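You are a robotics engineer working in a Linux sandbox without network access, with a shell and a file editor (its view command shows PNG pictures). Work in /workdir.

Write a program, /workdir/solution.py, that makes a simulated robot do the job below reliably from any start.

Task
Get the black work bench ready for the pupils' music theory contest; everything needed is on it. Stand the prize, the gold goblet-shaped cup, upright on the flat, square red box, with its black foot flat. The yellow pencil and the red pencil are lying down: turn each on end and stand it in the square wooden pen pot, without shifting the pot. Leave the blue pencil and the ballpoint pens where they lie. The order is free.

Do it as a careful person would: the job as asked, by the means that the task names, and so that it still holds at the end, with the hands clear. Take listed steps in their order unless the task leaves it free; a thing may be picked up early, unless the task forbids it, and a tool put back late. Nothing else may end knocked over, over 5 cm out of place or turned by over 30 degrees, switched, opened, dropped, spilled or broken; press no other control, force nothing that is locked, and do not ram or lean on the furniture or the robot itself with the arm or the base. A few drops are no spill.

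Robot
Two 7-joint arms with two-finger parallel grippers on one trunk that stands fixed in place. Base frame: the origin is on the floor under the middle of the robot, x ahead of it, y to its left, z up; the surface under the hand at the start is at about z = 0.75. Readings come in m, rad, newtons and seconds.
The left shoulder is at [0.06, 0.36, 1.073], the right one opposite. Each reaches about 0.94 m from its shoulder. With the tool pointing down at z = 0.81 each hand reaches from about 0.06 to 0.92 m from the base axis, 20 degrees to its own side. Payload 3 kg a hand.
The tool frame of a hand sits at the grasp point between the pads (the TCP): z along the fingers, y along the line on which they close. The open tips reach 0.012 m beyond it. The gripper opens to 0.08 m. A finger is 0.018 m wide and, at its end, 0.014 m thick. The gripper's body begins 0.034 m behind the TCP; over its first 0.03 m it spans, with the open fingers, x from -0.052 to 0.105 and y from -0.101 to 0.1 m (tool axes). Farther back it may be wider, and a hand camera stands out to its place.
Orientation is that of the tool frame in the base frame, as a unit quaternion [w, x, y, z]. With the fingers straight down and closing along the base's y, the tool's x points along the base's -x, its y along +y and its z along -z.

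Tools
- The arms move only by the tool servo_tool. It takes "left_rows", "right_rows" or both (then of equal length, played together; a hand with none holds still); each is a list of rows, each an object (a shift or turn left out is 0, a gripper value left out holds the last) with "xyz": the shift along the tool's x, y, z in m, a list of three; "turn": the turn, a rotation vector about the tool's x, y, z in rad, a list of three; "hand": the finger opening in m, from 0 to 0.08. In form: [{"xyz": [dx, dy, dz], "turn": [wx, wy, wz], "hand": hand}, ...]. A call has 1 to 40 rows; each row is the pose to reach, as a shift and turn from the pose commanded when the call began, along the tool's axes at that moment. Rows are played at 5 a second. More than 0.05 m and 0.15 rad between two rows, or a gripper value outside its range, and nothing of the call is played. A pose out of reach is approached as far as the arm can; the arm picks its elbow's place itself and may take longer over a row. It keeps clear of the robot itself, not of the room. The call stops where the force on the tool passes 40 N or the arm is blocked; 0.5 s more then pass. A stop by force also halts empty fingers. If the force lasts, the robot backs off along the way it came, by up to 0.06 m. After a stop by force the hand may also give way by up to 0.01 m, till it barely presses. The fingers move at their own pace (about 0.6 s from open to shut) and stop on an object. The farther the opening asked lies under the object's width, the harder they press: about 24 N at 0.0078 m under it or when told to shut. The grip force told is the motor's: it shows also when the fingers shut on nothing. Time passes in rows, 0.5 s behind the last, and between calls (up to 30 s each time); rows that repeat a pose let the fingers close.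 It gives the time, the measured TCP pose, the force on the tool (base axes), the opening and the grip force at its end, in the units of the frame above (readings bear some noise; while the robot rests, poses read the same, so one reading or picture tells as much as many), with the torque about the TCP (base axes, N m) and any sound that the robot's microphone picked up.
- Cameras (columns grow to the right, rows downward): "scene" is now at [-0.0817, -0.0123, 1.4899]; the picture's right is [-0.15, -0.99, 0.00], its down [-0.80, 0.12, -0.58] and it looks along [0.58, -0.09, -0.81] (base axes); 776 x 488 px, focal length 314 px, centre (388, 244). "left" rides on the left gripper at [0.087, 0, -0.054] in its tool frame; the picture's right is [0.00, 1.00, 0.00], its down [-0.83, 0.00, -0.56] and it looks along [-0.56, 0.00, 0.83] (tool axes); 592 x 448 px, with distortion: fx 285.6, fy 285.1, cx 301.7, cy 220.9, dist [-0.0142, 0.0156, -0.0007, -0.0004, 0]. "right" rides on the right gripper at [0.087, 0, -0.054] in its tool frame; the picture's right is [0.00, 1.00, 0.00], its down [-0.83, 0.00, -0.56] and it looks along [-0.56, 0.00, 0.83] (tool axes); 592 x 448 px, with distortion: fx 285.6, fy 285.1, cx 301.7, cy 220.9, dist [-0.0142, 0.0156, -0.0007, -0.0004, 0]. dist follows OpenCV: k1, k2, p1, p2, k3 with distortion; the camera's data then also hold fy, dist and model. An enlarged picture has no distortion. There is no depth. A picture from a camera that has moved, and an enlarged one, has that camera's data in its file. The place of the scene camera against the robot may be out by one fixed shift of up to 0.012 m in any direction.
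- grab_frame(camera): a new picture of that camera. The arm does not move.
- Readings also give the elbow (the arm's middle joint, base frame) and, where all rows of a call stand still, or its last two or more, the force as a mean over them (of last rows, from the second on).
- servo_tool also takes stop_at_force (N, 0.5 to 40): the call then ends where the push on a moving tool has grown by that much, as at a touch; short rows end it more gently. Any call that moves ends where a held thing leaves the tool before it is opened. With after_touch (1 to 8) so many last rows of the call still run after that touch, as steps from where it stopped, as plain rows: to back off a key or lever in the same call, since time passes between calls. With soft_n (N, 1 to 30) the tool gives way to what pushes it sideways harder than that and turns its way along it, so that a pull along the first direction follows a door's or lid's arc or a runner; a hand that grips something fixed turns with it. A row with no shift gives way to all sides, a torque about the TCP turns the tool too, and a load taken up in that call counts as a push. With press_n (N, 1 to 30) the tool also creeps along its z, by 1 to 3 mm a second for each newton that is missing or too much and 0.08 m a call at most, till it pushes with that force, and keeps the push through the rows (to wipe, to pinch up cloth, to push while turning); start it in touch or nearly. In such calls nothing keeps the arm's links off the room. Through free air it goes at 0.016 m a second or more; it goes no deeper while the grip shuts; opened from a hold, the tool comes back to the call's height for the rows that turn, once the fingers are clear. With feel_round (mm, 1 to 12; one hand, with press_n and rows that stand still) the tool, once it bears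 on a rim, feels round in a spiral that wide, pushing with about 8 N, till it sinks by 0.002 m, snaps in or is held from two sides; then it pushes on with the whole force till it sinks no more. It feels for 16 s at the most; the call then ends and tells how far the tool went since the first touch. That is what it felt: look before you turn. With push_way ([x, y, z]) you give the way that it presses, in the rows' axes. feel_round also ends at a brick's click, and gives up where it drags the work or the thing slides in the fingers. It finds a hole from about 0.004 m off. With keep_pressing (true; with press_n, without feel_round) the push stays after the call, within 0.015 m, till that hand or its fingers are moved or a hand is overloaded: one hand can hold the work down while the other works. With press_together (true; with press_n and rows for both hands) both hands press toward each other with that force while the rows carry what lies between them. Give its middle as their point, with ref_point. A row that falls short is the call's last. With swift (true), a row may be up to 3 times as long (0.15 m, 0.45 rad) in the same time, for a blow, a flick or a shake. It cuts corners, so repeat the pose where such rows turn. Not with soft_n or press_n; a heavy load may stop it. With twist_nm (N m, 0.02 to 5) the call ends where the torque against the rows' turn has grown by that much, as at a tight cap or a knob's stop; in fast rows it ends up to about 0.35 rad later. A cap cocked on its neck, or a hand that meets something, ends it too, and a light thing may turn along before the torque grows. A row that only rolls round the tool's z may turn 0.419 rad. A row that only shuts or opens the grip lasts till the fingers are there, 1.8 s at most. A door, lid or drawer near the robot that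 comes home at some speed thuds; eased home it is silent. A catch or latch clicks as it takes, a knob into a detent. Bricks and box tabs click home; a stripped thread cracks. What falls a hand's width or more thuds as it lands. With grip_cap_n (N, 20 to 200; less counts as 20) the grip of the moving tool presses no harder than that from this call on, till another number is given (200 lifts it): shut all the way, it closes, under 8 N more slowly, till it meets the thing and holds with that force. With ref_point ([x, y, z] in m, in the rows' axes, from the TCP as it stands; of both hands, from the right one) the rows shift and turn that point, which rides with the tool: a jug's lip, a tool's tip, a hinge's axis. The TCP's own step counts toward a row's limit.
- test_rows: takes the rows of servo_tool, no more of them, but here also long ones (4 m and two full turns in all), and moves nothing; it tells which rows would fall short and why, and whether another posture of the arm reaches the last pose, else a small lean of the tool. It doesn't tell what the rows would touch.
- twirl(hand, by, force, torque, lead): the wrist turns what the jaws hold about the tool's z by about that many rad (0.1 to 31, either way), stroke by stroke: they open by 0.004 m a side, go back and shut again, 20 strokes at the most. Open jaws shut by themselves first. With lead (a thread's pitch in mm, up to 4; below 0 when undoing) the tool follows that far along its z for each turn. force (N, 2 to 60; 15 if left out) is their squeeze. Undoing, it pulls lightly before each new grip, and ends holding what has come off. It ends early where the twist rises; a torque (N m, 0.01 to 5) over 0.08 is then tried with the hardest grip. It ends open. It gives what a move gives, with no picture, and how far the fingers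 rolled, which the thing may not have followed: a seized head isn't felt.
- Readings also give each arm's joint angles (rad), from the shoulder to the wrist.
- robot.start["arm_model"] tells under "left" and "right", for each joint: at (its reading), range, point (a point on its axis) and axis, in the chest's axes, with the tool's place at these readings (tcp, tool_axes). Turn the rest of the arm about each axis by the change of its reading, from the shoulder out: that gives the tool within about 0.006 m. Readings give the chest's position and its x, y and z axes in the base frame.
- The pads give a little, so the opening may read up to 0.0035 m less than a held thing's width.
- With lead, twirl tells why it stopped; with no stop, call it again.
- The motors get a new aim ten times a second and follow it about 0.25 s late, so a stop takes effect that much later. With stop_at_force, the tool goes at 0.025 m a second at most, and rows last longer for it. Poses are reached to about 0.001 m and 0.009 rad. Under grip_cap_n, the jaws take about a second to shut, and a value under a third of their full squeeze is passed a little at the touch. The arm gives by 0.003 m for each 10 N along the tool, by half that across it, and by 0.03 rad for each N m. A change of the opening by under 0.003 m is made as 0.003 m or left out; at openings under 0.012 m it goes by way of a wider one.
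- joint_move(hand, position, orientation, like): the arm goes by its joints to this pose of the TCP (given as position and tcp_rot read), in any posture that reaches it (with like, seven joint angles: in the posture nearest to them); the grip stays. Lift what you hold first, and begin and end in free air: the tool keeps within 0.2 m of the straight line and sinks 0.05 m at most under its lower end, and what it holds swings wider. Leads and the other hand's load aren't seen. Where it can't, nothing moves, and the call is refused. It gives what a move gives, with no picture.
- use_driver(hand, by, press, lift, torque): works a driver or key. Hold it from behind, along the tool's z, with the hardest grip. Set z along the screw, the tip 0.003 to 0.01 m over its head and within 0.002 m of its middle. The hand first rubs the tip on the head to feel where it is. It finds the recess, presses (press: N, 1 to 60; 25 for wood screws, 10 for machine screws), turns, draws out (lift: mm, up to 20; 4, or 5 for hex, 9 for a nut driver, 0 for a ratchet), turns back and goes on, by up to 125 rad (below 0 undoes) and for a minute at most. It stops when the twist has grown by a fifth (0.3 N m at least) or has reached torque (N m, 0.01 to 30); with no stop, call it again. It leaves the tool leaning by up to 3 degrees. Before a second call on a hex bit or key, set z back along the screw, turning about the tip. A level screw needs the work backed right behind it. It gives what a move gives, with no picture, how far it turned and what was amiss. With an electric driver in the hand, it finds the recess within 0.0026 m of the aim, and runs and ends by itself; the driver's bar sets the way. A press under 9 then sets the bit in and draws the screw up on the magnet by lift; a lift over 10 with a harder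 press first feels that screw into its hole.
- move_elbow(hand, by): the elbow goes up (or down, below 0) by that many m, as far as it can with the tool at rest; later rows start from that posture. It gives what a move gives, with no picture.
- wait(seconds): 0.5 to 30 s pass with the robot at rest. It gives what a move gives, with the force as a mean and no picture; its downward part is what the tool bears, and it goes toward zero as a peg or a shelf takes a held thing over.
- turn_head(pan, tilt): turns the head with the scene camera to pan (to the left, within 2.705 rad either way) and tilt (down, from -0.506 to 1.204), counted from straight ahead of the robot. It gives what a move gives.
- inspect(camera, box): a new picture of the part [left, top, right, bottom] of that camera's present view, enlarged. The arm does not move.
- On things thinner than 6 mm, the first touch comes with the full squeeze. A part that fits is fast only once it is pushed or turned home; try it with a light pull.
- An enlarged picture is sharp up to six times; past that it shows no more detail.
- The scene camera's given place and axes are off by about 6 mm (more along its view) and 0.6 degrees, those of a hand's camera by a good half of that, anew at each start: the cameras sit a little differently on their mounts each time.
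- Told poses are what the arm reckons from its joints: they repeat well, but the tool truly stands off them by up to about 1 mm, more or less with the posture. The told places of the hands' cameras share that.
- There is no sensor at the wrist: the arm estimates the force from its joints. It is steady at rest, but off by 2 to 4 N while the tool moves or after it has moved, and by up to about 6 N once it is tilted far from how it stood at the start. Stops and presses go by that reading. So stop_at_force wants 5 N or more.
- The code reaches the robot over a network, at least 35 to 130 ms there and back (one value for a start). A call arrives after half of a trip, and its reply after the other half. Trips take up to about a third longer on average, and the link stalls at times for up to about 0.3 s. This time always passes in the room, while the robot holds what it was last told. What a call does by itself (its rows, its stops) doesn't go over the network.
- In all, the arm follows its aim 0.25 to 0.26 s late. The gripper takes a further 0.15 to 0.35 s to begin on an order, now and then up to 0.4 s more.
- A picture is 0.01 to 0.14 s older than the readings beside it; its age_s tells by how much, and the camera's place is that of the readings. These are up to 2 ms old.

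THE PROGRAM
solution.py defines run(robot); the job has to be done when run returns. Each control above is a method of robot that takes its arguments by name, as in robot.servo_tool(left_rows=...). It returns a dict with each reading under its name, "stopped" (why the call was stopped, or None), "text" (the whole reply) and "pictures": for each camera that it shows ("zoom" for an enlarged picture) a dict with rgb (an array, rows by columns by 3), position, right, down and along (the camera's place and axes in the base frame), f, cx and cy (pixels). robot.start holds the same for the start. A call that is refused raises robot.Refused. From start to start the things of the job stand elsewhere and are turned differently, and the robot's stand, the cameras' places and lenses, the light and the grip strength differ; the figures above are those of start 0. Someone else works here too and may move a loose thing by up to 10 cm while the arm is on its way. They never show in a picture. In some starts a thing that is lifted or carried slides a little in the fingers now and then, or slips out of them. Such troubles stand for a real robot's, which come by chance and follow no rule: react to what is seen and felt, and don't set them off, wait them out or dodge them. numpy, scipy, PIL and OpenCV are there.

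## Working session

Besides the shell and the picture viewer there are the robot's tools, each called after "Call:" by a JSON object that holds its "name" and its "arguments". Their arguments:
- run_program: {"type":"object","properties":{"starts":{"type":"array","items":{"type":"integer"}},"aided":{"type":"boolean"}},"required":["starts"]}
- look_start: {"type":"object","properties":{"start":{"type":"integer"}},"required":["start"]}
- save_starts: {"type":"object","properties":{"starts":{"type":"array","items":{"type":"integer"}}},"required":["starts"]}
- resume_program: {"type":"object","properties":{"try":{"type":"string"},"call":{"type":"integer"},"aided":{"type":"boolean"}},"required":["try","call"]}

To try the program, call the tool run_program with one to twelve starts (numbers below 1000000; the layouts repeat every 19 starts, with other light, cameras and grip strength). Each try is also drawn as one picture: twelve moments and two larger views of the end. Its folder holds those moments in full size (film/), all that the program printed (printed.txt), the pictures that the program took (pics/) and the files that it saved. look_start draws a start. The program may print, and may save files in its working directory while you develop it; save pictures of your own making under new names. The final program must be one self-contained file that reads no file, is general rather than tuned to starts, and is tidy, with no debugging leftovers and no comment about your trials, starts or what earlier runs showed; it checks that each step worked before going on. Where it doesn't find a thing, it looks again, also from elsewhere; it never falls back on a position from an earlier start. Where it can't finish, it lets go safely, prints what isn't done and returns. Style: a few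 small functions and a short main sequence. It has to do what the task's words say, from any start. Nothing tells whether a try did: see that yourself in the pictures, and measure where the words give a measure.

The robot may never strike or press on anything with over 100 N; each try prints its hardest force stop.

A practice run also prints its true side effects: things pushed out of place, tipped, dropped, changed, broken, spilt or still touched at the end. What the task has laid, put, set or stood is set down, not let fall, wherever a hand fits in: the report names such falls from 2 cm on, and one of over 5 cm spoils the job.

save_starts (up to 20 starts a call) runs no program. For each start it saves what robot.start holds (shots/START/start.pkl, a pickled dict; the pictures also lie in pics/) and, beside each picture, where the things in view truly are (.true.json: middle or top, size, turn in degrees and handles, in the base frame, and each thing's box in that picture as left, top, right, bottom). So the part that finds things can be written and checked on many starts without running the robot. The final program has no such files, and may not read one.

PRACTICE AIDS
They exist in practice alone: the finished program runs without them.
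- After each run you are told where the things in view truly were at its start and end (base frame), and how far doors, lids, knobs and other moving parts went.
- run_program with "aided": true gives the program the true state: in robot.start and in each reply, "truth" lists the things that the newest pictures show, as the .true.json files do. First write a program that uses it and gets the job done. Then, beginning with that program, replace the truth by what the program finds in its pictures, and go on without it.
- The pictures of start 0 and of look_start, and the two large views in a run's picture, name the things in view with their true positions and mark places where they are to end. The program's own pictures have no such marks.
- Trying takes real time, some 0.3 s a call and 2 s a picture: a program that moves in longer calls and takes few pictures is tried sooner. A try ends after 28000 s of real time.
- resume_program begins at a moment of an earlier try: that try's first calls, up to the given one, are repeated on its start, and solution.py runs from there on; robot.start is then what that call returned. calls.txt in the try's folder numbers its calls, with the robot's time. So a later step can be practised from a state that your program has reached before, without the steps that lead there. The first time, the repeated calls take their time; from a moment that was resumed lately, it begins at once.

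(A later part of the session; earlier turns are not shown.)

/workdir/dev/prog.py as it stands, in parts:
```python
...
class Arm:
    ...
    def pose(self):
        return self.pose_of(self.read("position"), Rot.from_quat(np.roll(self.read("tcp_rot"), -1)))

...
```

Call:
{"name": "run_program", "arguments": {"starts": [11,12,2], "aided": true}}

```text
start 11: the program ran to its end; ended at 469 s after 288 calls; force stops 0; side effects: none; picture: runs/007_start11/film.png
truly, at the start (base frame, m): cup trophy middle [0.493, -0.056, 0.85], turned 22.0 degrees; medal box middle [0.52, -0.324, 0.767], turned -135.0 degrees; pencil middle [0.76, 0.202, 0.754], turned -6.0 degrees; pen pot top [0.59, 0.08, 0.755], turned 0.0 degrees; pencil middle [0.76, 0.167, 0.754], turned -2.0 degrees; pen pot middle [0.59, 0.08, 0.795], turned 0.0 degrees; battery tester test key middle [0.713, -0.17, 0.774], slid to -0.0 (shut 0.0, open 0.003); mobile phone home key middle [0.716, -0.307, 0.759], slid to -0.0 (shut 0.0, open 0.001); battery tester middle [0.748, -0.17, 0.761], turned -90.0 degrees; mobile phone middle [0.78, -0.3, 0.754], turned -84.0 degrees; label printer power key middle [0.724, -0.444, 0.776], slid to -0.0 (shut 0.0, open 0.003); battery tester bay spring middle [0.78, -0.145, 0.768], slid to -0.0 (shut 0.0, open 0.003); pencil middle [0.76, 0.132, 0.754], turned 2.0 degrees; label printer letter z key middle [0.749, -0.442, 0.776], slid to -0.0 (shut 0.0, open 0.003); label printer letter a key middle [0.767, -0.437, 0.776], slid to -0.0 (shut 0.0, open 0.003); label printer letter x key middle [0.749, -0.459, 0.776], slid to -0.0 (shut 0.0, open 0.003)
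truly, at the end (base frame, m): cup trophy middle [0.52, -0.325, 0.885], turned 22.0 degrees; medal box middle [0.52, -0.324, 0.767], turned -135.0 degrees; pencil middle [0.559, 0.107, 0.827], turned -66.0 degrees; pencil middle [0.622, 0.113, 0.834], turned -135.0 degrees; label printer power key middle [0.724, -0.444, 0.776], slid to -0.0 (shut 0.0, open 0.003); label printer letter z key middle [0.749, -0.442, 0.776], slid to -0.0 (shut 0.0, open 0.003); label printer letter a key middle [0.767, -0.437, 0.776], slid to -0.0 (shut 0.0, open 0.003); mobile phone home key middle [0.716, -0.307, 0.759], slid to -0.0 (shut 0.0, open 0.001); label printer letter q key middle [0.785, -0.432, 0.776], slid to -0.0 (shut 0.0, open 0.003); label printer letter w key middle [0.785, -0.449, 0.776], slid to -0.0 (shut 0.0, open 0.003); mobile phone middle [0.78, -0.3, 0.754], turned -84.0 degrees; battery tester test key middle [0.713, -0.17, 0.774], slid to -0.0 (shut 0.0, open 0.003); label printer battery cover middle [0.851, -0.455, 0.782], turned to 0.0 degrees (shut 0.0, open 115.0); label printer print key middle [0.724, -0.565, 0.776], slid to -0.0 (shut 0.0, open 0.003); label printer middle [0.812, -0.51, 0.771], turned -90.0 degrees; battery tester middle [0.748, -0.17, 0.761], turned -90.0 degrees
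truly, parts that move: battery tester test key slides from 0 (shut) to 3 (open) mm: -0 at the start, -0 to -0 on the way, -0 at the end; mobile phone home key slides from 0 (shut) to 1 (open) mm: -0 at the start, -0 to -0 on the way, -0 at the end; label printer power key slides from 0 (shut) to 3 (open) mm: -0 at the start, -0 to -0 on the way, -0 at the end; battery tester bay spring slides from 0 (shut) to 3 (open) mm: -0 at the start, -0 to -0 on the way, -0 at the end; label printer letter z key slides from 0 (shut) to 3 (open) mm: -0 at the start, -0 to -0 on the way, -0 at the end; label printer letter a key slides from 0 (shut) to 3 (open) mm: -0 at the start, -0 to -0 on the way, -0 at the end; label printer letter x key slides from 0 (shut) to 3 (open) mm: -0 at the start, -0 to -0 on the way, -0 at the end; label printer letter s key slides from 0 (shut) to 3 (open) mm: -0 at the start, -0 to -0 on the way, -0 at the end
146s the yellow pencil in the pot: stopped in row 13 (left hand): the held thing left the tool; the commanded pose is now the measured 
238s the yellow pencil in the pot: no grasp on the yellow pencil has room and is in reach
266s the red pencil in the pot: the red pencil has been moved
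285s the yellow pencil in the pot: no grasp on the yellow pencil has room and is in reach
298s the yellow pencil in the pot: no grasp on the yellow pencil has room and is in reach
310s the yellow pencil in the pot: no grasp on the yellow pencil has room and is in reach
323s the yellow pencil in the pot: no grasp on the yellow pencil has room and is in reach
375s the red pencil in the pot: stopped in row 7 (left hand): the held thing left the tool; the commanded pose is now the measured one
468s Not done: the yellow pencil in the pot

start 12: the program ran to its end; ended at 1098 s after 599 calls; force stops 0; side effects: none; picture: runs/007_start12/film.png
truly, at the start (base frame, m): cup trophy middle [0.519, -0.112, 0.85], turned -153.0 degrees; medal box middle [0.64, -0.319, 0.767], turned -131.0 degrees; pencil middle [0.81, 0.152, 0.754], turned -6.0 degrees; pen pot top [0.64, 0.03, 0.755], turned 0.0 degrees; pencil middle [0.81, 0.117, 0.754], turned -2.0 degrees; pen pot middle [0.64, 0.03, 0.795], turned 0.0 degrees; mobile phone home key middle [0.766, -0.357, 0.759], slid to -0.0 (shut 0.0, open 0.001); battery tester test key middle [0.763, -0.22, 0.774], slid to -0.0 (shut 0.0, open 0.003); label printer power key middle [0.774, -0.494, 0.776], slid to -0.0 (shut 0.0, open 0.003); label printer letter z key middle [0.799, -0.492, 0.776], slid to -0.0 (shut 0.0, open 0.003); label printer letter x key middle [0.799, -0.509, 0.776], slid to -0.0 (shut 0.0, open 0.003); label printer clear key middle [0.774, -0.54, 0.776], slid to -0.0 (shut 0.0, open 0.003); label printer letter a key middle [0.817, -0.487, 0.776], slid to -0.0 (shut 0.0, open 0.003); mobile phone middle [0.83, -0.35, 0.754], turned -84.0 degrees; battery tester middle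 [0.798, -0.22, 0.761], turned -90.0 degrees; label printer letter c key middle [0.799, -0.526, 0.776], slid to -0.0 (shut 0.0, open 0.003)
truly, at the end (base frame, m): cup trophy middle [0.639, -0.322, 0.885], turned -153.0 degrees; medal box middle [0.64, -0.319, 0.767], turned -131.0 degrees; pencil middle [0.583, 0.089, 0.754], turned 24.0 degrees; pencil middle [0.697, 0.109, 0.754], turned 85.0 degrees; mobile phone home key middle [0.766, -0.357, 0.759], slid to -0.0 (shut 0.0, open 0.001); battery tester test key middle [0.763, -0.22, 0.774], slid to -0.0 (shut 0.0, open 0.003); mobile phone middle [0.83, -0.35, 0.754], turned -84.0 degrees; battery tester middle [0.798, -0.22, 0.761], turned -90.0 degrees; battery tester bay spring middle [0.83, -0.195, 0.768], slid to -0.0 (shut 0.0, open 0.003); headphones middle [0.672, 0.595, 0.77], turned 100.0 degrees; label printer battery cover middle [0.901, -0.505, 0.782], turned to 0.0 degrees (shut 0.0, open 115.0)
truly, parts that move: mobile phone home key slides from 0 (shut) to 1 (open) mm: -0 at the start, -0 to -0 on the way, -0 at the end; battery tester test key slides from 0 (shut) to 3 (open) mm: -0 at the start, -0 to -0 on the way, -0 at the end; label printer power key slides from 0 (shut) to 3 (open) mm: -0 at the start, -0 to -0 on the way, -0 at the end; label printer letter z key slides from 0 (shut) to 3 (open) mm: -0 at the start, -0 to -0 on the way, -0 at the end; label printer letter x key slides from 0 (shut) to 3 (open) mm: -0 at the start, -0 to -0 on the way, -0 at the end; label printer clear key slides from 0 (shut) to 3 (open) mm: -0 at the start, -0 to -0 on the way, -0 at the end; label printer letter a key slides from 0 (shut) to 3 (open) mm: -0 at the start, -0 to -0 on the way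, -0 at the end; label printer letter c key slides from 0 (shut) to 3 (open) mm: -0 at the start, -0 to -0 on the way, -0 at the end
79s the cup on the box: the cup is not in view
247s the yellow pencil in the pot: stopped in row 7 (left hand): the held thing left the tool; the commanded pose is now the measured o
277s the yellow pencil in the pot: the pen pot is not in view
362s the cup on the box: the cup is not upright
392s the yellow pencil in the pot: the pen pot is not in view
479s the cup on the box: the cup is not upright
509s the yellow pencil in the pot: the pen pot is not in view
646s the yellow pencil in the pot: the pen pot is not in view
735s the yellow pencil in the pot: the pen pot is not in view
826s the yellow pencil in the pot: the pen pot is not in view
929s the red pencil in the pot: stopped in row 6 (left hand): the held thing left the tool; the commanded pose is now the measured one
962s the red pencil in the pot: the red pencil has been moved
996s the red pencil in the pot: the red pencil has been moved
1048s the red pencil in the pot: stopped in row 36 (left hand): the held thing left the tool; the commanded pose is now the measured one
1066s the red pencil in the pot: no grasp on the red pencil has room and is in reach
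1078s the red pencil in the pot: no grasp on the red pencil has room and is in reach
1090s the red pencil in the pot: no grasp on the red pencil has room and is in reach
1098s Not done: the yellow pencil in the pot; the red pencil in the pot

start 2: the program ran to its end; ended at 334 s after 188 calls; force stops 0; side effects: none; picture: runs/007_start2/film.png
truly, at the start (base frame, m): cup trophy middle [0.625, -0.112, 0.85], turned -175.0 degrees; medal box middle [0.455, -0.067, 0.767], turned 70.0 degrees; pencil middle [0.76, 0.152, 0.754], turned -6.0 degrees; pencil middle [0.76, 0.117, 0.754], turned -2.0 degrees; pen pot middle [0.59, 0.03, 0.795], turned 0.0 degrees; battery tester test key middle [0.713, -0.22, 0.774], slid to -0.0 (shut 0.0, open 0.003); battery tester middle [0.748, -0.22, 0.761], turned -90.0 degrees; air conditioner remote battery cover middle [0.704, -0.06, 0.78], turned to 0.0 degrees (shut 0.0, open 115.0); mobile phone home key middle [0.716, -0.357, 0.759], slid to -0.0 (shut 0.0, open 0.001); air conditioner remote timer key middle [0.752, -0.076, 0.774], slid to -0.0 (shut 0.0, open 0.003); pencil middle [0.76, 0.082, 0.754], turned 2.0 degrees; air conditioner remote cooler key middle [0.752, -0.044, 0.774], slid to -0.0 (shut 0.0, open 0.003); air conditioner remote swing key middle [0.776, -0.076, 0.774], slid to -0.0 (shut 0.0, open 0.003); mobile phone middle [0.78, -0.35, 0.754], turned -84.0 degrees; air conditioner remote middle [0.77, -0.06, 0.761], turned -90.0 degrees; air conditioner remote warmer key middle [0.776, -0.044, 0.774], slid to -0.0 (shut 0.0, open 0.003)
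truly, at the end (base frame, m): cup trophy middle [0.451, -0.066, 0.885], turned -175.0 degrees; medal box middle [0.455, -0.067, 0.767], turned 70.0 degrees; pencil middle [0.525, 0.054, 0.833], turned -33.0 degrees; pen pot top [0.566, 0.035, 0.755], turned 19.0 degrees; pencil middle [0.587, 0.076, 0.834], turned 68.0 degrees; mobile phone home key middle [0.716, -0.357, 0.759], slid to -0.0 (shut 0.0, open 0.001); label printer power key middle [0.724, -0.494, 0.776], slid to -0.0 (shut 0.0, open 0.003); battery tester test key middle [0.713, -0.22, 0.774], slid to -0.0 (shut 0.0, open 0.003); mobile phone middle [0.78, -0.35, 0.754], turned -84.0 degrees; label printer clear key middle [0.724, -0.54, 0.776], slid to -0.0 (shut 0.0, open 0.003); battery tester middle [0.748, -0.22, 0.761], turned -90.0 degrees; battery tester bay spring middle [0.78, -0.195, 0.768], slid to -0.0 (shut 0.0, open 0.003); label printer battery cover middle [0.851, -0.505, 0.782], turned to 0.0 degrees (shut 0.0, open 115.0); headphones middle [0.622, 0.595, 0.77], turned 100.0 degrees; label printer print key middle [0.724, -0.615, 0.776], slid to -0.0 (shut 0.0, open 0.003); label printer middle [0.812, -0.56, 0.771], turned -90.0 degrees
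truly, parts that move: battery tester test key slides from 0 (shut) to 3 (open) mm: -0 at the start, -0 to -0 on the way, -0 at the end; air conditioner remote battery cover turns from 0 (shut) to 115 (open) degrees: 0 at the start, 0 to 0 on the way, 0 at the end; mobile phone home key slides from 0 (shut) to 1 (open) mm: -0 at the start, -0 to -0 on the way, -0 at the end; air conditioner remote timer key slides from 0 (shut) to 3 (open) mm: -0 at the start, -0 to -0 on the way, -0 at the end; air conditioner remote cooler key slides from 0 (shut) to 3 (open) mm: -0 at the start, -0 to -0 on the way, -0 at the end; air conditioner remote swing key slides from 0 (shut) to 3 (open) mm: -0 at the start, -0 to -0 on the way, -0 at the end; air conditioner remote warmer key slides from 0 (shut) to 3 (open) mm: -0 at the start, -0 to -0 on the way, -0 at the end; label printer power key slides from 0 (shut) to 3 (open) mm: -0 at the start, -0 to -0 on the way, -0 at the end
235s the red pencil in the pot: stopped in row 39 (left hand): the held thing left the tool; the commanded pose is now the measured one
334s Done.
```

```bash
cd /workdir && cat > dev/show.sh <<'EOF'
#!/bin/bash
# show.sh RUN FROM TO : condensed log
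sed -n "$2,$3p" /workdir/runs/$1/log.txt | sed -E 's/ q \[[^]]*\]//; s/ +/ /g; s/\[ /[/g; s/ \]/]/g; s/stopped in row/row/; s/the force on the tool changed.*/TOUCH/; s/; the commanded pose.*//; s/0\.([0-9]{3})[0-9]/.\1/g' | cut -c1-170
EOF
chmod +x dev/show.sh; grep -n -e PRINT -e CAL -e cpu runs/007_start11/log.txt | cut -c1-150; dev/show.sh 007_start11 22 112
```

```text
21:CAL {'left': array([ 1.1,  0.2, -1.5, -8.3,  2.2,  1.8]), 'right': array([ 3.2, -0.2,  2.9, -3.9, -0.1,  1.8]), 'scene': array([ 3.5, -6.4,  3.5,  
83:PRINT the yellow pencil in the pot: stopped in row 13 (left hand): the held thing left the tool; the commanded pose is now the measured one
147:PRINT the yellow pencil in the pot: no grasp on the yellow pencil has room and is in reach
168:PRINT the red pencil in the pot: the red pencil has been moved
182:PRINT the yellow pencil in the pot: no grasp on the yellow pencil has room and is in reach
196:PRINT the yellow pencil in the pot: no grasp on the yellow pencil has room and is in reach
210:PRINT the yellow pencil in the pot: no grasp on the yellow pencil has room and is in reach
224:PRINT the yellow pencil in the pot: no grasp on the yellow pencil has room and is in reach
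263:PRINT the red pencil in the pot: stopped in row 7 (left hand): the held thing left the tool; the commanded pose is now the measured one
327:PRINT Not done: the yellow pencil in the pot
328:cpu 60.100203680999996 calls 288 pics 84
 see 8 cup [.492 -0.057 .852] lean 0.4 39/0/12/62/45/52/15/46/72 ERR [-0.4 -1. 2.4] true yaw 22 tilt 0
 see 8 red box [.520 -0.324 0.767] yaw -45.5 0/0/0/64/74/83/21/66/76 ERR [0.1 -0. 0.] true yaw -135 tilt 0
 see 8 pen pot [.589 .080 0.795] yaw 0.3 78/58/58/55/49/29/57/40/82 
 see 8 yellow pencil [.770 0.201 .754] lean 89.7 top [.840 .194 .754] 96/99/96/99/99/0/99/97/99 ERR [10.5 -1. 0.3] true yaw -6 tilt 30
 see 8 red pencil [.771 .166 .753] lean 89.2 top [.841 .163 .754] 98/99/84/99/99/19/88/79/97 ERR [11.4 -0.4 -0.4] true yaw -2 tilt 30
31 65.5 r 3 [.659 -.359 1.1299] [90.1 5.3 0.1] F [-0.8, 0.9, -1.3] w .080 0.1 
32 66.5 r 2 [.659 -.359 1.1299] [90.1 5.3 0.1] F [-0.6, 1.0, -1.1] w .080 0.1 
33 71.4 r 22 [.493 -.056 1.0484] [0. -0.1 -0.3] F [-0.4, 0.2, 0.0] w .080 0.1 
34 72.8 r 4 [.492 -.055 0.986] [0.1 0.5 0.2] F [-1.0, 1.3, 0.6] w .080 0.0 
 see 11 cup [.492 -.056 .850] lean 0.4 58/56/48 ERR [-0.2 -0.8 0.2] true yaw 22 tilt 0
38 75.5 r 2 [.493 -.056 .970] [-0. -0.1 0.2] F [-1.6, 1.3, 0.0] w .080 0.0 
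39 78.0 r 6 [.492 -.055 .926] [0.1 -0.1 -0.3] F [-1.5, 1.5, 0.4] w .080 0.1 9 
 see 14 cup [.493 -.056 .852] lean 0.3 41/45/44 ERR [0.2 -0.2 2.9] true yaw 22 tilt 0
43 81.2 r 3 [.492 -.056 .926] [0.1 -0.1 -0.3] F [-1.7, 1.8, 0.4] w .068 43.2 
44 82.9 r 6 [0.493 -.055 .981] [0. -0.1 -0.3] F [-0.7, 1.0, -5.9] w .068 42.8 
 see 17 cup [.492 -.055 .910] lean 0.4 45/47/40 ERR [-0.9 0.1 5.4] true yaw 22 tilt 0
 see 17 red box [.520 -0.324 0.767] yaw 44.3 76/60/51 ERR [0.2 -0. 0.] true yaw -135 tilt 0
 see 17 pen pot [.589 .079 0.795] yaw -0.6 85/43/90 ERR [-0.4 -0.7 0.] true yaw 0 tilt 0
 see 17 yellow pencil [.765 .201 .754] lean 89.9 top [.695 .207 .754] 99/99/94 ERR [5.6 -0.3 0.3] true yaw -6 tilt 30
 see 17 red pencil [.770 .166 .754] lean 89.0 top [.700 .169 .755] 99/98/33 ERR [10.4 -0.2 0.5] true yaw -2 tilt 30
48 88.8 r 14 [.519 -.324 .981] [-0.3 0.5 -0.2] F [-1.0, 2.2, -3.2] w .068 43.4 
49 89.8 r 2 [.521 -.323 .976] [0.2 0.5 -0.2] F [-1.5, 1.8, -3.5] w .068 42.6 
 see 20 cup [.522 -.323 .902] lean 0.1 48/35/39 ERR [0.4 -0.5 2.4] true yaw 22 tilt 0
 see 20 red box [.520 -0.326 0.767] yaw 44.1 46/43/61 ERR [0.9 -2. 0.] true yaw -135 tilt 0
 see 20 pen pot [.588 .081 0.795] yaw -0.1 77/45/0 
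 see 20 yellow pencil [.769 .201 .754] lean 89.8 top [.699 0.208 .754] 99/99/0 ERR [9.3 -0.8 0.7] true yaw -6 tilt 30
 see 20 red pencil [0.771 .166 .754] lean 89.4 top [.701 .169 .755] 99/98/0 ERR [11. -0.4 0.5] true yaw -2 tilt 30
53 92.9 r 2 [0.521 -.323 .978] [0.1 0.5 -0.2] F [-1.6, 1.6, -4.3] w .068 42.9 
54 93.8 r 2 [.519 -.326 .978] [0.2 -0.1 -0.2] F [0.2, 1.1, -3.5] w .068 43.4 
55 94.8 r 2 [0.52 -.325 .979] [0.2 0.3 -0.2] F [-0.5, 1.7, -3.8] w .068 42.9 
56 99.6 r 30 [.519 -.325 .961] [0.2 0.3 -0.2] F [-1.1, 1.7, -2.7] w .068 42.7 6 row 21 (right hand): TOUCH
57 101.0 r 3 [.519 -.325 .961] [0.1 0.3 -0.2] F [-0.8, 1.6, 0.0] w .079 0.1 
58 103.0 r 7 [.519 -.325 1.0114] [0.1 0.3 -0.2] F [-1.1, 0.6, -0.9] w .079 0.0 
59 104.0 l 2 [.661 .360 1.1299] [-90.2 5.1 0.4] F [-1.1, -2.6, 0.4] w .080 0.1 
60 105.0 l 2 [.659 0.36 1.1297] [-90.2 5.1 -0.1] F [0.2, -3.6, 1.3] w .080 0.0 
61 106.1 r 3 [.518 -.325 1.0496] [0.2 0.7 -0.2] F [-1.4, 2.2, -1.7] w .079 0.0 
62 111.1 r 22 [.660 -.359 1.1297] [90.1 4.9 0.3] F [-1.9, 1.0, -0.9] w .079 0.0 
 see 23 cup [0.519 -.326 0.885] lean 0.2 67/42/63 ERR [-1. -1.2 0.] true yaw 22 tilt 0
 see 23 red box [0.521 -0.325 0.767] yaw 44.5 44/42/44 ERR [1. -1. 0.] true yaw -135 tilt 0
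 see 23 pen pot [.590 .081 0.795] yaw 91.3 82/50/39 
 see 23 yellow pencil [.770 .201 .754] lean 90.0 top [.840 .194 .754] 99/99/98 ERR [10.7 -0.8 0.2] true yaw -6 tilt 30
 see 23 red pencil [0.771 .166 .754] lean 90.0 top [.701 .169 .754] 98/99/86 ERR [11. -0.2 0.3] true yaw -2 tilt 30
66 114.1 r 2 [.660 -.359 1.1298] [90.1 4.9 0.3] F [-1.7, 1.0, -0.9] w .079 0.0 
67 116.3 r 8 [.670 -.159 1.1403] [90. 0.3 0.] F [-0.7, 0.7, 0.1] w .079 0.0 
69 118.3 l 3 [.659 0.36 1.1298] [-90.2 5.1 -0.1] F [-1.8, -0.7, 1.3] w .023 0.1 
70 119.3 l 2 [.659 0.36 1.1298] [-90.2 5.1 -0.1] F [-1.7, -0.7, 1.3] w .023 0.1 
71 124.7 l 24 [.718 .206 1.05] [-185.5 -11.9 -0.3] F [-0.6, 0.1, 0.1] w .023 0.1 
72 126.9 l 8 [.718 .204 .863] [-185.4 -12.3 0.1] F [-0.9, 0.0, -0.2] w .023 0.2 
73 131.2 l 11 [.717 .206 .775] [-185.8 -11.9 0.2] F [-0.1, -2.1, 2.9] w .023 0.0 9 
 see 26 pen pot [.589 .077 0.795] yaw 0.9 80/5/60 ERR [-0.4 -2.1 0.] true yaw 0 tilt 0
 see 26 yellow pencil [.763 0.201 .753] lean 89.1 top [0.833 0.194 0.755] 6/89/71 ERR [3.4 -1. -0.1] true yaw -6 tilt 30
77 133.1 l 2 [.710 .206 .774] [-185.8 -12. 0.2] F [0.0, -2.6, 1.1] w .023 0.0 
78 136.5 l 15 [.710 .206 0.764] [-185.8 -11.9 0.2] F [-1.5, -3.0, 1.5] w .023 0.0 6 row 14 (left hand): TOUCH
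79 137.5 l 2 [.710 .206 .764] [-185.8 -11.9 0.2] F [-1.3, -1.4, 0.1] w .023 0.0 
80 139.1 l 3 [.710 .206 .764] [-185.8 -12. -0.1] F [-1.2, 0.0, -0.3] w .006 43.3 
 see 26 red box [.518 -.323 0.767] yaw 43.4 52/0/6 ERR [-1.6 0.1 0.] true yaw -135 tilt 0
 see 26 cup [.538 -.336 .868] lean 0.9 80/0/0 ERR [18.1 -11.9 -16.9] true yaw 22 tilt 0
 see 26 red pencil [.768 .166 .754] lean 89.3 top [.698 .168 0.755] 27/83/80 ERR [8.7 -0.9 0.2] true yaw -2 tilt 30
81 141.8 l 4 [.710 .206 .814] [-185.8 -11.8 -0.1] F [0.3, -0.8, -0.5] w .006 43.3 
82 143.1 l 4 [.679 .257 .814] [-185.8 -12. -0.1] F [-2.7, -3.3, -0.4] w .006 42.6 
83 146.0 l 40 [.679 .258 .842] [-165.7 6.8 -0.2] F [-1.0, -2.7, -0.4] w 0.0 32.6 row 13 (left hand): the held thing left the tool
PRINT the yellow pencil in the pot: row 13 (left hand): the held thing left the tool
84 147.6 l 3 [.679 .258 0.843] [-165.7 6.8 -0.2] F [-0.8, -2.2, -0.7] w 0.026 0.0 
85 149.8 l 8 [.680 .258 1.0498] [-165.7 6.8 -0.2] F [-0.8, -1.8, 0.0] w 0.026 0.0 
86 150.8 r 2 [.670 -.159 1.1404] [90. 0.5 -0.2] F [-0.5, 1.0, -0.9] w .079 0.0 
87 151.8 l 2 [.680 .258 1.0496] [-165.7 6.8 -0.2] F [-0.9, -1.8, 0.1] w 0.026 0.0 
88 156.2 l 19 [.659 .359 1.1306] [-89.9 4.9 -0.1] F [0.1, -0.3, -0.5] w 0.026 0.1 
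89 157.1 r 2 [.670 -.159 1.1404] [90. 0.5 -0.2] F [-0.5, 1.0, -1.3] w .079 0.0 
90 159.3 r 8 [.659 -.360 1.1295] [89.8 5.3 0.3] F [0.2, 1.8, 0.4] w .079 0.0 
 see 29 cup [.518 -.325 0.885] lean 0.2 66/32/65 ERR [-1.2 -0.9 0.] true yaw 22 tilt 0
 see 29 red box [.521 -.324 0.767] yaw 44.5 42/20/42 ERR [1.3 -0.9 0.] true yaw -135 tilt 0
 see 29 pen pot [.590 .081 0.795] yaw 1.0 80/59/42 
 see 29 yellow pencil [.730 0.269 .753] lean 89.7 top [.799 0.281 .754] 99/99/92 ERR [10.6 2. -0.1] true yaw 10 tilt 90
 see 29 red pencil [.771 .166 .753] lean 89.6 top [.841 .164 .754] 98/99/76 ERR [11.5 -0.1 -0.1] true yaw -2 tilt 30
94 162.2 r 2 [.659 -.360 1.1301] [89.9 5.1 0.1] F [-0.6, 1.7, -0.7] w .079 0.1 
95 164.4 r 8 [.670 -.157 1.1391] [89.9 -0.1 -0.2] F [-0.7, 0.7, -1.3] w .079 0.0 
97 165.9 l 3 [.659 0.36 1.1303] [-90.1 4.9 -0.1] F [-2.0, -2.3, 0.4] w 0.023 0.1 
98 166.8 l 2 [.659 .360 1.1303] [-90.1 4.9 -0.1] F [-2.0, -2.3, 0.4] w 0.023 0.1 
99 171.6 l 21 [.678 .259 1.0502] [-170.2 -12.2 0.] F [-1.7, -1.2, 0.4] w 0.023 0.0 
100 173.8 l 8 [.677 .259 .863] [-170.1 -12. -0.1] F [-0.8, -2.9, 1.6] w 0.023 0.0 
101 178.2 l 11 [.678 .259 .776] [-170. -12. 0.] F [-1.1, -1.6, 1.5] w 0.023 0.1 9 
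 see 32 pen pot [.590 .077 0.795] yaw 0.5 80/2/60 ERR [0.4 -2.3 0.] true yaw 0 tilt 0
 see 32 yellow pencil [.719 0.266 .752] lean 87.6 top [.788 .278 .755] 7/86/35 ERR [-0.5 -1. -1.2] true yaw 10 tilt 90
105 180.1 l 2 [.666 .257 .772] [-170. -12. 0.] F [1.5, -0.8, 0.9] w 0.023 0.1 
106 183.1 l 15 [.667 .257 .763] [-170. -11.9 0.] F [-2.4, 0.6, 1.3] w 0.023 0.1 6 row 12 (left hand): TOUCH
107 184.1 l 2 [.667 .257 0.765] [-170. -12. 0.] F [-3.0, -0.4, 2.1] w 0.023 0.1 
108 185.6 l 3 [.667 .257 0.765] [-170. -12. 0.] F [-3.0, -0.5, 2.1] w .006 43.3 
 see 32 red box [.759 .206 0.767] yaw -3.4 21/1/22 ERR [239.4 530.4 0.] true yaw -135 tilt 0
 see 32 cup [.545 -.341 .860] lean 2.1 82/0/0 ERR [25.7 -16.1 -24.6] true yaw 22 tilt 0
 see 32 red pencil [.771 .167 0.753] lean 90.0 top [.841 .164 0.753] 99/13/98 ERR [11.9 0.2 -1.] true yaw -2 tilt 30
109 188.2 l 4 [.667 .256 .814] [-170. -11.9 0.] F [-1.3, -0.8, 0.4] w .006 43.4 
```

View /workdir/runs/007_start11/film.png

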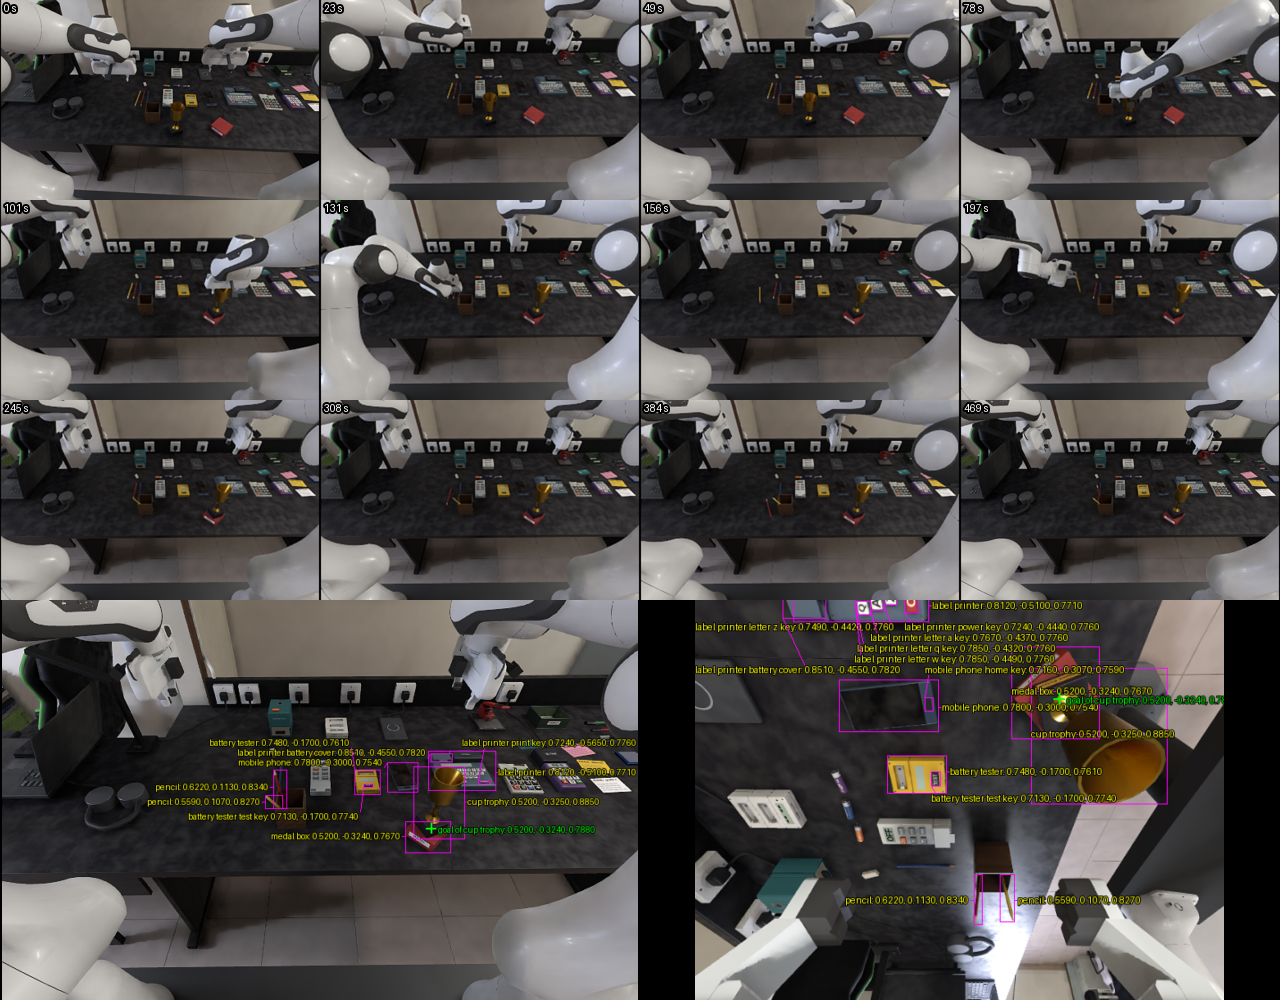

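```bash
cd /workdir && dev/show.sh 007_start11 113 147 | grep -v -e "red box" -e " cup " -e "^[0-9]* [0-9.]* r"; echo ...; dev/show.sh 007_start11 245 326 | grep -v -e "red box" -e " cup " -e "^[0-9]* [0-9.]* r" -e " l 2 .* 1.1"
```

```text
110 189.2 l 2 [.680 .258 .814] [-170. -12. 0.] F [-1.7, -1.8, -0.2] w .006 43.5 
111 197.2 l 37 [.680 .258 .950] [-90.4 78.4 0.1] F [-1.0, 0.3, 1.5] w .006 42.4 
 see 35 pen pot [.591 .076 0.795] yaw 91.6 70/4/60 ERR [1.7 -3.3 0.] true yaw 0 tilt 0
 see 35 yellow pencil [.680 .246 0.893] lean 0.7 top [.679 .245 0.963] 95/63/95 ERR [0.4 -0.6 -4.] true yaw -81 tilt 90
 see 35 red pencil [0.771 .166 .753] lean 89.4 top [.701 .168 .754] 99/0/98 ERR [11. -0.1 -0.3] true yaw -2 tilt 30
116 200.8 l 4 [.680 .258 1.0037] [-90.4 78.4 0.1] F [-0.3, -0.4, 0.9] w .006 43.1 
117 203.3 l 10 [.563 .116 1.0029] [-88.4 81.8 2.4] F [-0.6, 1.5, 1.2] w .006 43.0 
118 204.3 l 2 [.562 .116 1.0029] [-88.4 81.8 2.4] F [0.0, 2.1, 3.8] w .006 42.7 
 see 38 pen pot [.590 .077 0.795] yaw 90.7 73/0/58 ERR [0.2 -2.4 0.] true yaw 0 tilt 0
 see 38 yellow pencil [.564 .100 .945] lean 3.4 top [.562 .103 1.0153] 94/53/99 ERR [-0.3 -0.7 -5.6] true yaw -55 tilt 92
 see 38 red pencil [.769 .167 .752] lean 87.4 top [.699 .167 .755] 94/0/97 ERR [9.6 0.3 -1.6] true yaw -2 tilt 30
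123 207.9 l 2 [.561 .119 1.0048] [-88.7 82.1 3.3] F [0.3, -0.3, 0.5] w .006 42.8 
124 208.9 l 2 [.561 .118 1.0038] [-89.2 82. 3.2] F [-2.0, 0.0, 0.3] w .006 43.2 
125 213.5 l 12 [.561 .118 .909] [-89.2 82. 3.3] F [-1.0, 0.7, 1.8] w .006 43.2 9 
126 219.5 l 40 [.562 0.119 .886] [-89.2 82. 3.2] F [1.1, -0.4, 2.4] w .006 43.0 6 row 27 (left hand): TOUCH
127 221.0 l 3 [.562 0.119 .886] [-89.2 82. 3.2] F [1.3, -0.3, 2.0] w .036 0.1 
128 223.0 l 7 [.560 .178 .895] [-89.3 82. 3.2] F [-1.2, 0.5, 2.6] w .036 0.1 
129 225.0 l 7 [.559 .177 1.0497] [-89.2 81.9 3.2] F [0.2, 1.9, 1.6] w .036 0.0 
130 229.4 l 19 [.660 .359 1.1306] [-90.4 5. 0.2] F [-1.1, -1.5, 0.2] w .036 0.0 
 see 41 pen pot [.590 .081 0.795] yaw 0.8 81/52/38 
 see 41 yellow pencil [.563 0.1 .817] lean 30.6 top [.545 .130 .877] 99/98/53 ERR [4.4 -7. -9.4] true yaw -66 tilt 110
 see 41 red pencil [.771 .166 0.754] lean 89.9 top [.841 .163 .754] 99/99/82 ERR [11.5 -0.2 0.] true yaw -2 tilt 30
PRINT the yellow pencil in the pot: no grasp on the yellow pencil has room and is in reach
...
222 351.5 l 2 [.767 .198 .773] [-3. -11.7 -0.3] F [-0.8, -2.2, 0.7] w .024 0.1 
223 354.6 l 15 [.767 .198 .763] [-3. -11.7 -0.3] F [-1.0, -3.3, 2.6] w .024 0.0 6 row 12 (left hand): TOUCH
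224 355.5 l 2 [.767 0.199 .765] [-3. -11.7 -0.3] F [0.2, -1.9, 1.6] w .024 0.0 
225 357.1 l 3 [.767 0.199 .765] [-3. -11.7 -0.3] F [0.5, -1.9, 1.4] w .006 43.0 
 see 65 yellow pencil [.561 .099 .820] lean 30.3 top [.547 .132 .881] 100/0/100 ERR [2.5 -7.1 -6.1] true yaw -66 tilt 110
226 359.6 l 4 [.767 .198 .815] [-3. -11.7 -0.3] F [-1.8, -1.0, -1.0] w .006 43.1 
227 361.6 l 7 [.679 .258 .815] [-3. -11.7 -0.3] F [-0.1, -1.8, 0.0] w .006 42.9 
228 369.8 l 38 [.680 .258 .949] [-89.7 78.2 -0.] F [-0.7, 2.4, 1.6] w .005 43.2 
 see 68 pen pot [.589 .078 0.795] yaw -0.3 84/4/57 ERR [-0.5 -1.1 0.] true yaw 0 tilt 0
 see 68 red pencil [.680 .247 .892] lean 0.2 top [0.68 .247 .962] 91/48/96 ERR [0.2 0.2 7.9] true yaw 85 tilt 91
 see 68 yellow pencil [0.561 .103 .818] lean 27.4 top [0.547 .132 .880] 100/100/100 ERR [2. -3.9 -8.3] true yaw -66 tilt 110
233 373.4 l 4 [.680 .259 1.0034] [-89.6 78.2 -0.1] F [-1.9, 1.0, 0.7] w .005 42.4 
234 375.2 l 9 [.633 .151 1.0031] [-90.1 80.3 -2.3] F [-1.8, 1.6, 0.9] w 0.0 29.1 row 7 (left hand): the held thing left the tool
PRINT the red pencil in the pot: row 7 (left hand): the held thing left the tool
235 377.0 l 3 [.633 .151 1.0031] [-90.2 80.4 -2.3] F [-1.0, 1.1, 0.9] w 0.026 0.1 
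236 378.1 l 3 [.633 .151 1.0501] [-90.1 80.2 -2.3] F [-0.7, -0.6, 0.9] w 0.026 0.1 
238 380.1 l 2 [.633 .151 1.05] [-90.2 80.4 -2.3] F [-0.7, -0.5, 1.0] w 0.026 0.1 
239 384.5 l 19 [.659 .359 1.1302] [-89.8 4.9 -0.1] F [-0.9, -3.5, -0.8] w 0.026 0.0 
 see 71 pen pot [.590 .081 0.795] yaw 90.7 79/52/41 
 see 71 yellow pencil [.555 .096 .820] lean 33.6 top [.550 .134 .878] 100/99/51 ERR [-3.8 -10.6 -6.9] true yaw -66 tilt 110
 see 71 red pencil [.592 .188 .755] lean 89.7 top [.525 .166 .755] 99/99/5 ERR [-7.9 -2.2 1.1] true yaw -162 tilt 30
248 395.0 l 3 [.659 .359 1.1303] [-89.8 4.9 -0.1] F [0.1, -1.0, 0.4] w 0.023 0.1 
250 401.9 l 27 [.642 .205 1.0502] [18.2 -11.7 0.1] F [-1.5, -2.7, 1.7] w 0.023 0.1 
251 404.1 l 8 [.641 .205 .863] [18.1 -12.1 -0.1] F [0.2, -2.2, 1.5] w 0.023 0.0 
252 408.5 l 11 [.642 .205 .775] [18.2 -12.1 -0.2] F [-1.2, -1.8, 0.7] w 0.023 0.1 9 
 see 74 pen pot [.590 0.078 0.795] yaw -0.6 83/0/58 ERR [0.5 -2. 0.] true yaw 0 tilt 0
 see 74 red pencil [.598 .190 .749] lean 81.9 top [.532 .168 .759] 96/74/2 ERR [-1.4 -0.7 -4.6] true yaw -162 tilt 30
256 410.4 l 2 [.648 .206 .773] [18.5 -12.1 -0.1] F [-0.6, -2.1, 3.5] w 0.023 0.0 
257 413.9 l 15 [.648 .205 .763] [18.7 -12.1 -0.1] F [-0.9, -3.6, 0.8] w 0.023 0.1 6 row 14 (left hand): TOUCH
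258 414.9 l 2 [.648 .205 .764] [18.7 -12.1 -0.1] F [-1.6, -3.2, 0.2] w 0.023 0.0 
259 416.4 l 3 [.648 .205 .764] [18.7 -12.1 -0.1] F [-1.6, -3.4, 0.2] w .006 42.8 
 see 74 yellow pencil [.561 .102 .816] lean 27.0 top [.547 .131 .879] 100/0/100 ERR [2.8 -4.2 -10.1] true yaw -66 tilt 110
260 419.2 l 4 [.648 .206 .825] [18.7 -12.1 -0.1] F [0.2, -2.8, -0.8] w .006 43.4 
261 420.6 l 4 [.680 .257 .824] [18.7 -12.1 -0.1] F [-0.1, -0.9, -1.3] w .006 42.9 
262 421.6 l 2 [.680 .257 .814] [18.7 -12.1 -0.1] F [-0.2, -2.9, 2.2] w .006 43.6 
263 426.6 l 22 [.680 .257 .882] [-35.7 32.9 0.2] F [-1.6, 0.4, -0.2] w .006 43.0 
264 431.6 l 22 [.681 .258 .949] [-90.1 78.3 -0.1] F [0.6, -2.0, 2.3] w .006 43.2 
 see 77 pen pot [.589 .078 0.795] yaw -0.4 83/4/56 ERR [-0.5 -1.5 0.] true yaw 0 tilt 0
 see 77 red pencil [.681 .246 .888] lean 0.4 top [.680 .246 .958] 90/57/83 ERR [0.2 -0.1 -11.5] true yaw -89 tilt 90
 see 77 yellow pencil [.560 .103 .820] lean 27.6 top [.546 .132 .882] 99/100/100 ERR [1.8 -3.3 -6.4] true yaw -66 tilt 110
269 435.8 l 4 [.680 .258 1.0078] [-89.9 78.3 0.] F [-0.9, 0.3, 1.8] w .006 42.9 
270 438.2 l 9 [.618 .118 1.0075] [-90.7 81.6 -2.8] F [1.0, 1.9, 1.6] w .006 42.7 
271 439.2 l 2 [.618 .118 1.0075] [-90.7 81.6 -3.3] F [1.1, 0.7, 0.8] w .006 43.2 
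 see 80 pen pot [.590 .078 0.795] yaw 90.1 82/0/58 ERR [0.1 -1.9 0.] true yaw 0 tilt 0
 see 80 red pencil [.615 .102 .950] lean 4.8 top [.619 .107 1.02] 90/58/63 ERR [0.2 -1.3 -7.7] true yaw -133 tilt 95
 see 80 yellow pencil [0.563 .098 .819] lean 31.7 top [.547 .131 .878] 100/0/100 ERR [4. -8.8 -7.8] true yaw -66 tilt 110
276 443.0 l 2 [.617 .119 1.0073] [-89.6 80.6 -3.3] F [-0.3, 0.0, 1.9] w .006 43.4 
277 444.0 l 2 [.618 .117 1.0048] [-89.7 81.2 -2.8] F [-0.1, 0.8, 0.9] w .006 41.7 
278 448.6 l 12 [.618 .119 .910] [-89.9 80.8 -2.8] F [-0.3, -0.6, 1.8] w .006 42.8 9 
279 454.9 l 40 [.618 .119 .884] [-90. 80.9 -2.7] F [-0.4, 0.9, 3.9] w .006 42.6 6 row 28 (left hand): TOUCH
280 456.4 l 3 [.618 .119 .884] [-90. 80.8 -2.8] F [-0.4, 0.9, 3.4] w .035 0.3 
281 458.4 l 7 [0.619 .178 .894] [-90. 80.8 -2.8] F [0.1, 0.1, 2.6] w .035 0.0 
282 460.5 l 7 [0.619 .178 1.0506] [-90. 80.8 -2.8] F [-1.5, 0.6, 1.2] w .035 0.1 
283 464.9 l 19 [.660 .360 1.1298] [-90. 5.1 -0.2] F [0.2, -1.5, 0.6] w .035 0.1 
 see 83 pen pot [.590 .081 0.795] yaw 0.3 76/45/40 
 see 83 yellow pencil [.560 .099 .818] lean 31.7 top [.549 .134 .877] 99/99/56 ERR [1.6 -7.4 -8.7] true yaw -66 tilt 110
 see 83 red pencil [.618 .109 .821] lean 12.9 top [.628 .121 .889] 99/98/32 ERR [-3.4 -3.4 -12.4] true yaw -135 tilt 102
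```

```bash
cd /workdir && for r in 007_start12 007_start2; do echo == $r; dev/show.sh $r 1 2000 | grep -B5 "row.*left the tool" | grep -v -e see -e PRINT; done; dev/show.sh 007_start12 1 2000 | grep -e "see.*\(cup\|pot\)" -e PRINT | head -48
```

```text
== 007_start12
132 244.9 l 4 [.728 .208 1.0047] [-90. 78. 0.2] F [1.1, 2.3, 0.1] w .006 31.2 
133 246.8 l 10 [.639 .099 1.0052] [-89. 80.9 2.4] F [1.6, 3.5, 0.2] w 0.0 24.4 row 7 (left hand): the held thing left the tool
--
486 924.5 l 3 [.766 .118 .764] [-182.5 -11.8 -0.] F [1.4, 0.2, 1.7] w .006 31.5 
487 927.3 l 4 [.766 .119 .814] [-182.7 -11.9 0.1] F [0.2, 1.2, 0.4] w .006 30.8 
488 928.9 l 6 [.729 .205 .814] [-182.7 -12.1 0.3] F [1.5, 0.0, 0.8] w 0.0 24.1 row 6 (left hand): the held thing left the tool
--
554 1039.5 l 4 [.724 .184 .814] [-182.4 -12.1 -0.3] F [0.5, -0.2, 0.1] w .006 31.0 
555 1040.7 l 3 [.728 .207 .814] [-182.4 -12.1 -0.3] F [-0.8, 0.1, 1.1] w .006 31.1 
556 1048.3 l 39 [.727 .208 .947] [-91.4 75.6 0.2] F [-0.3, 2.2, -1.9] w 0.0 23.9 row 36 (left hand): the held thing left the tool
== 007_start2
129 224.5 l 4 [0.712 .120 .814] [-182. -12.1 0.] F [0.1, -0.7, 1.0] w .006 39.8 
130 226.3 l 6 [.679 .210 0.815] [-182. -12.1 0.] F [-0.5, -1.5, 0.8] w .006 40.2 
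131 227.3 l 2 [.678 .208 .815] [-182.6 -12.1 -0.] F [-0.7, -0.5, 0.7] w .006 39.9 
132 235.4 l 39 [0.679 .210 .950] [-89.8 77.9 -0.] F [-0.4, 0.1, 0.3] w 0.0 30.7 row 39 (left hand): the held thing left the tool
 see 8 cup [.517 -.112 .852] lean 0.5 36/20/15/62/51/59/25/48/66 ERR [-1.3 -0.9 2.1] true yaw -153 tilt 0
 see 8 pen pot [.639 .030 0.795] yaw 0.1 84/71/61/54/75/49/51/42/73 
 see 11 cup [.518 -.112 .851] lean 0.5 62/58/42 ERR [-0.9 -0.7 1.5] true yaw -153 tilt 0
 see 14 cup [.500 -.105 .851] lean 38.5 24/13/29 ERR [-18.4 6.9 1.6] true yaw -153 tilt 0
PRINT the cup on the box: the cup is not in view
 see 23 cup [.517 -.112 .852] lean 0.5 37/19/15/62/53/59/25/50/66 ERR [-1.6 -0.8 2.4] true yaw -153 tilt 0
 see 23 pen pot [.639 .030 0.795] yaw 90.5 83/74/64/52/80/54/56/43/74 
 see 26 cup [.517 -.112 .851] lean 0.3 62/58/41 ERR [-1.5 -0.8 1.8] true yaw -153 tilt 0
 see 29 cup [.518 -.112 .852] lean 0.2 44/44/47 ERR [-0.3 -0.2 2.5] true yaw -153 tilt 0
 see 32 cup [.519 -.112 .907] lean 0.1 44/44/46 ERR [-0.9 -0.2 2.5] true yaw -153 tilt 0
 see 32 pen pot [.638 .028 0.795] yaw -2.0 76/38/65 ERR [-1.5 -1.3 0.] true yaw 0 tilt 0
 see 35 cup [0.64 -0.323 .897] lean 0.2 37/26/49 ERR [3. -1. -5.2] true yaw -152 tilt 0
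 see 35 pen pot [.638 .028 0.795] yaw 0.5 75/46/3 
 see 38 cup [.633 -.321 .887] lean 0.4 73/53/60 ERR [-1.4 -1.6 2.8] true yaw -153 tilt 0
 see 38 pen pot [.641 .028 0.795] yaw -0.5 75/59/47 
 see 41 pen pot [.638 .027 0.795] yaw 0.2 75/4/57 ERR [-1.1 -2.2 0.] true yaw 0 tilt 0
 see 41 cup [.614 -.311 .898] lean 16.4 57/0/22 ERR [-20.7 8.5 13.5] true yaw -153 tilt 0
 see 44 pen pot [.642 .026 0.795] yaw 90.9 65/3/58 ERR [2.1 -3.5 0.] true yaw 0 tilt 0
 see 44 cup [.634 -.322 .887] lean 0.5 72/40/24 ERR [-0.7 -2.9 2.9] true yaw -153 tilt 0
PRINT the yellow pencil in the pot: row 7 (left hand): the held thing left the tool
 see 47 cup [.633 -.321 .887] lean 0.4 73/49/62 ERR [-1.4 -1.5 2.6] true yaw -153 tilt 0
 see 47 pen pot [.641 .028 0.795] yaw -1.1 74/46/49 
 see 50 pen pot [.640 .025 0.795] yaw 91.2 5/0/59 ERR [0.2 -4.9 0.] true yaw 0 tilt 0
PRINT the yellow pencil in the pot: the pen pot is not in view
 see 59 cup [.633 -.321 .887] lean 0.5 0/0/5/52/69/39/37/60/73 ERR [-1.1 -1.4 2.4] true yaw -153 tilt 0
 see 59 pen pot [.639 .029 0.795] yaw -0.1 80/65/53/55/85/57/57/44/77 
 see 62 cup [.634 -.320 .886] lean 0.2 71/54/58 ERR [-0.6 -0.8 1.3] true yaw -153 tilt 0
 see 65 cup [.628 -.320 .885] lean 13.9 33/10/44 ERR [-6.9 -0.4 0.2] true yaw -153 tilt 0
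PRINT the cup on the box: the cup is not upright
 see 68 cup [.634 -0.321 .887] lean 0.4 73/53/61 ERR [-0.9 -1. 2.5] true yaw -153 tilt 0
 see 68 pen pot [.640 .028 0.795] yaw -1.1 76/53/45 
 see 71 pen pot [.640 .025 0.795] yaw 1.7 6/0/58 ERR [0.5 -4.1 0.] true yaw 0 tilt 0
PRINT the yellow pencil in the pot: the pen pot is not in view
 see 80 cup [0.633 -.321 .887] lean 0.6 0/0/5/50/68/40/39/60/74 ERR [-2. -1.6 2.9] true yaw -153 tilt 0
 see 80 pen pot [.639 .029 0.795] yaw 90.0 80/72/63/52/81/57/58/45/77 
 see 83 cup [.633 -.320 .887] lean 0.1 72/52/58 ERR [-1.6 -0.2 2.4] true yaw -153 tilt 0
 see 86 cup [.626 -.320 .887] lean 14.8 31/12/43 ERR [-8.8 -0.7 2.1] true yaw -153 tilt 0
PRINT the cup on the box: the cup is not upright
 see 89 cup [.633 -.321 .887] lean 0.4 74/52/61 ERR [-1.3 -1.4 2.7] true yaw -153 tilt 0
 see 89 pen pot [.640 .028 0.795] yaw -1.0 76/44/44 
 see 92 pen pot [.639 .026 0.795] yaw 91.3 5/0/62 ERR [-0.3 -3.7 0.] true yaw 0 tilt 0
PRINT the yellow pencil in the pot: the pen pot is not in view
 see 101 cup [.633 -.321 0.888] lean 0.5 0/0/5/51/69/39/38/59/74 ERR [-1.7 -1.5 3.] true yaw -153 tilt 0
 see 101 pen pot [.639 .029 0.795] yaw 90.3 79/71/63/48/81/59/57/44/77 
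 see 104 cup [.633 -.320 .887] lean 0.3 72/51/58 ERR [-1.5 -0.1 2.3] true yaw -153 tilt 0
 see 107 cup [.634 -.320 .887] lean 0.3 48/42/46 ERR [-0.3 -0.5 2.8] true yaw -153 tilt 0
 see 110 cup [.637 -.320 .934] lean 0.6 33/17/45 ERR [3.7 -0.8 -5.8] true yaw -153 tilt 0
 see 110 pen pot [.639 .031 0.795] yaw -1.3 70/46/17 
```

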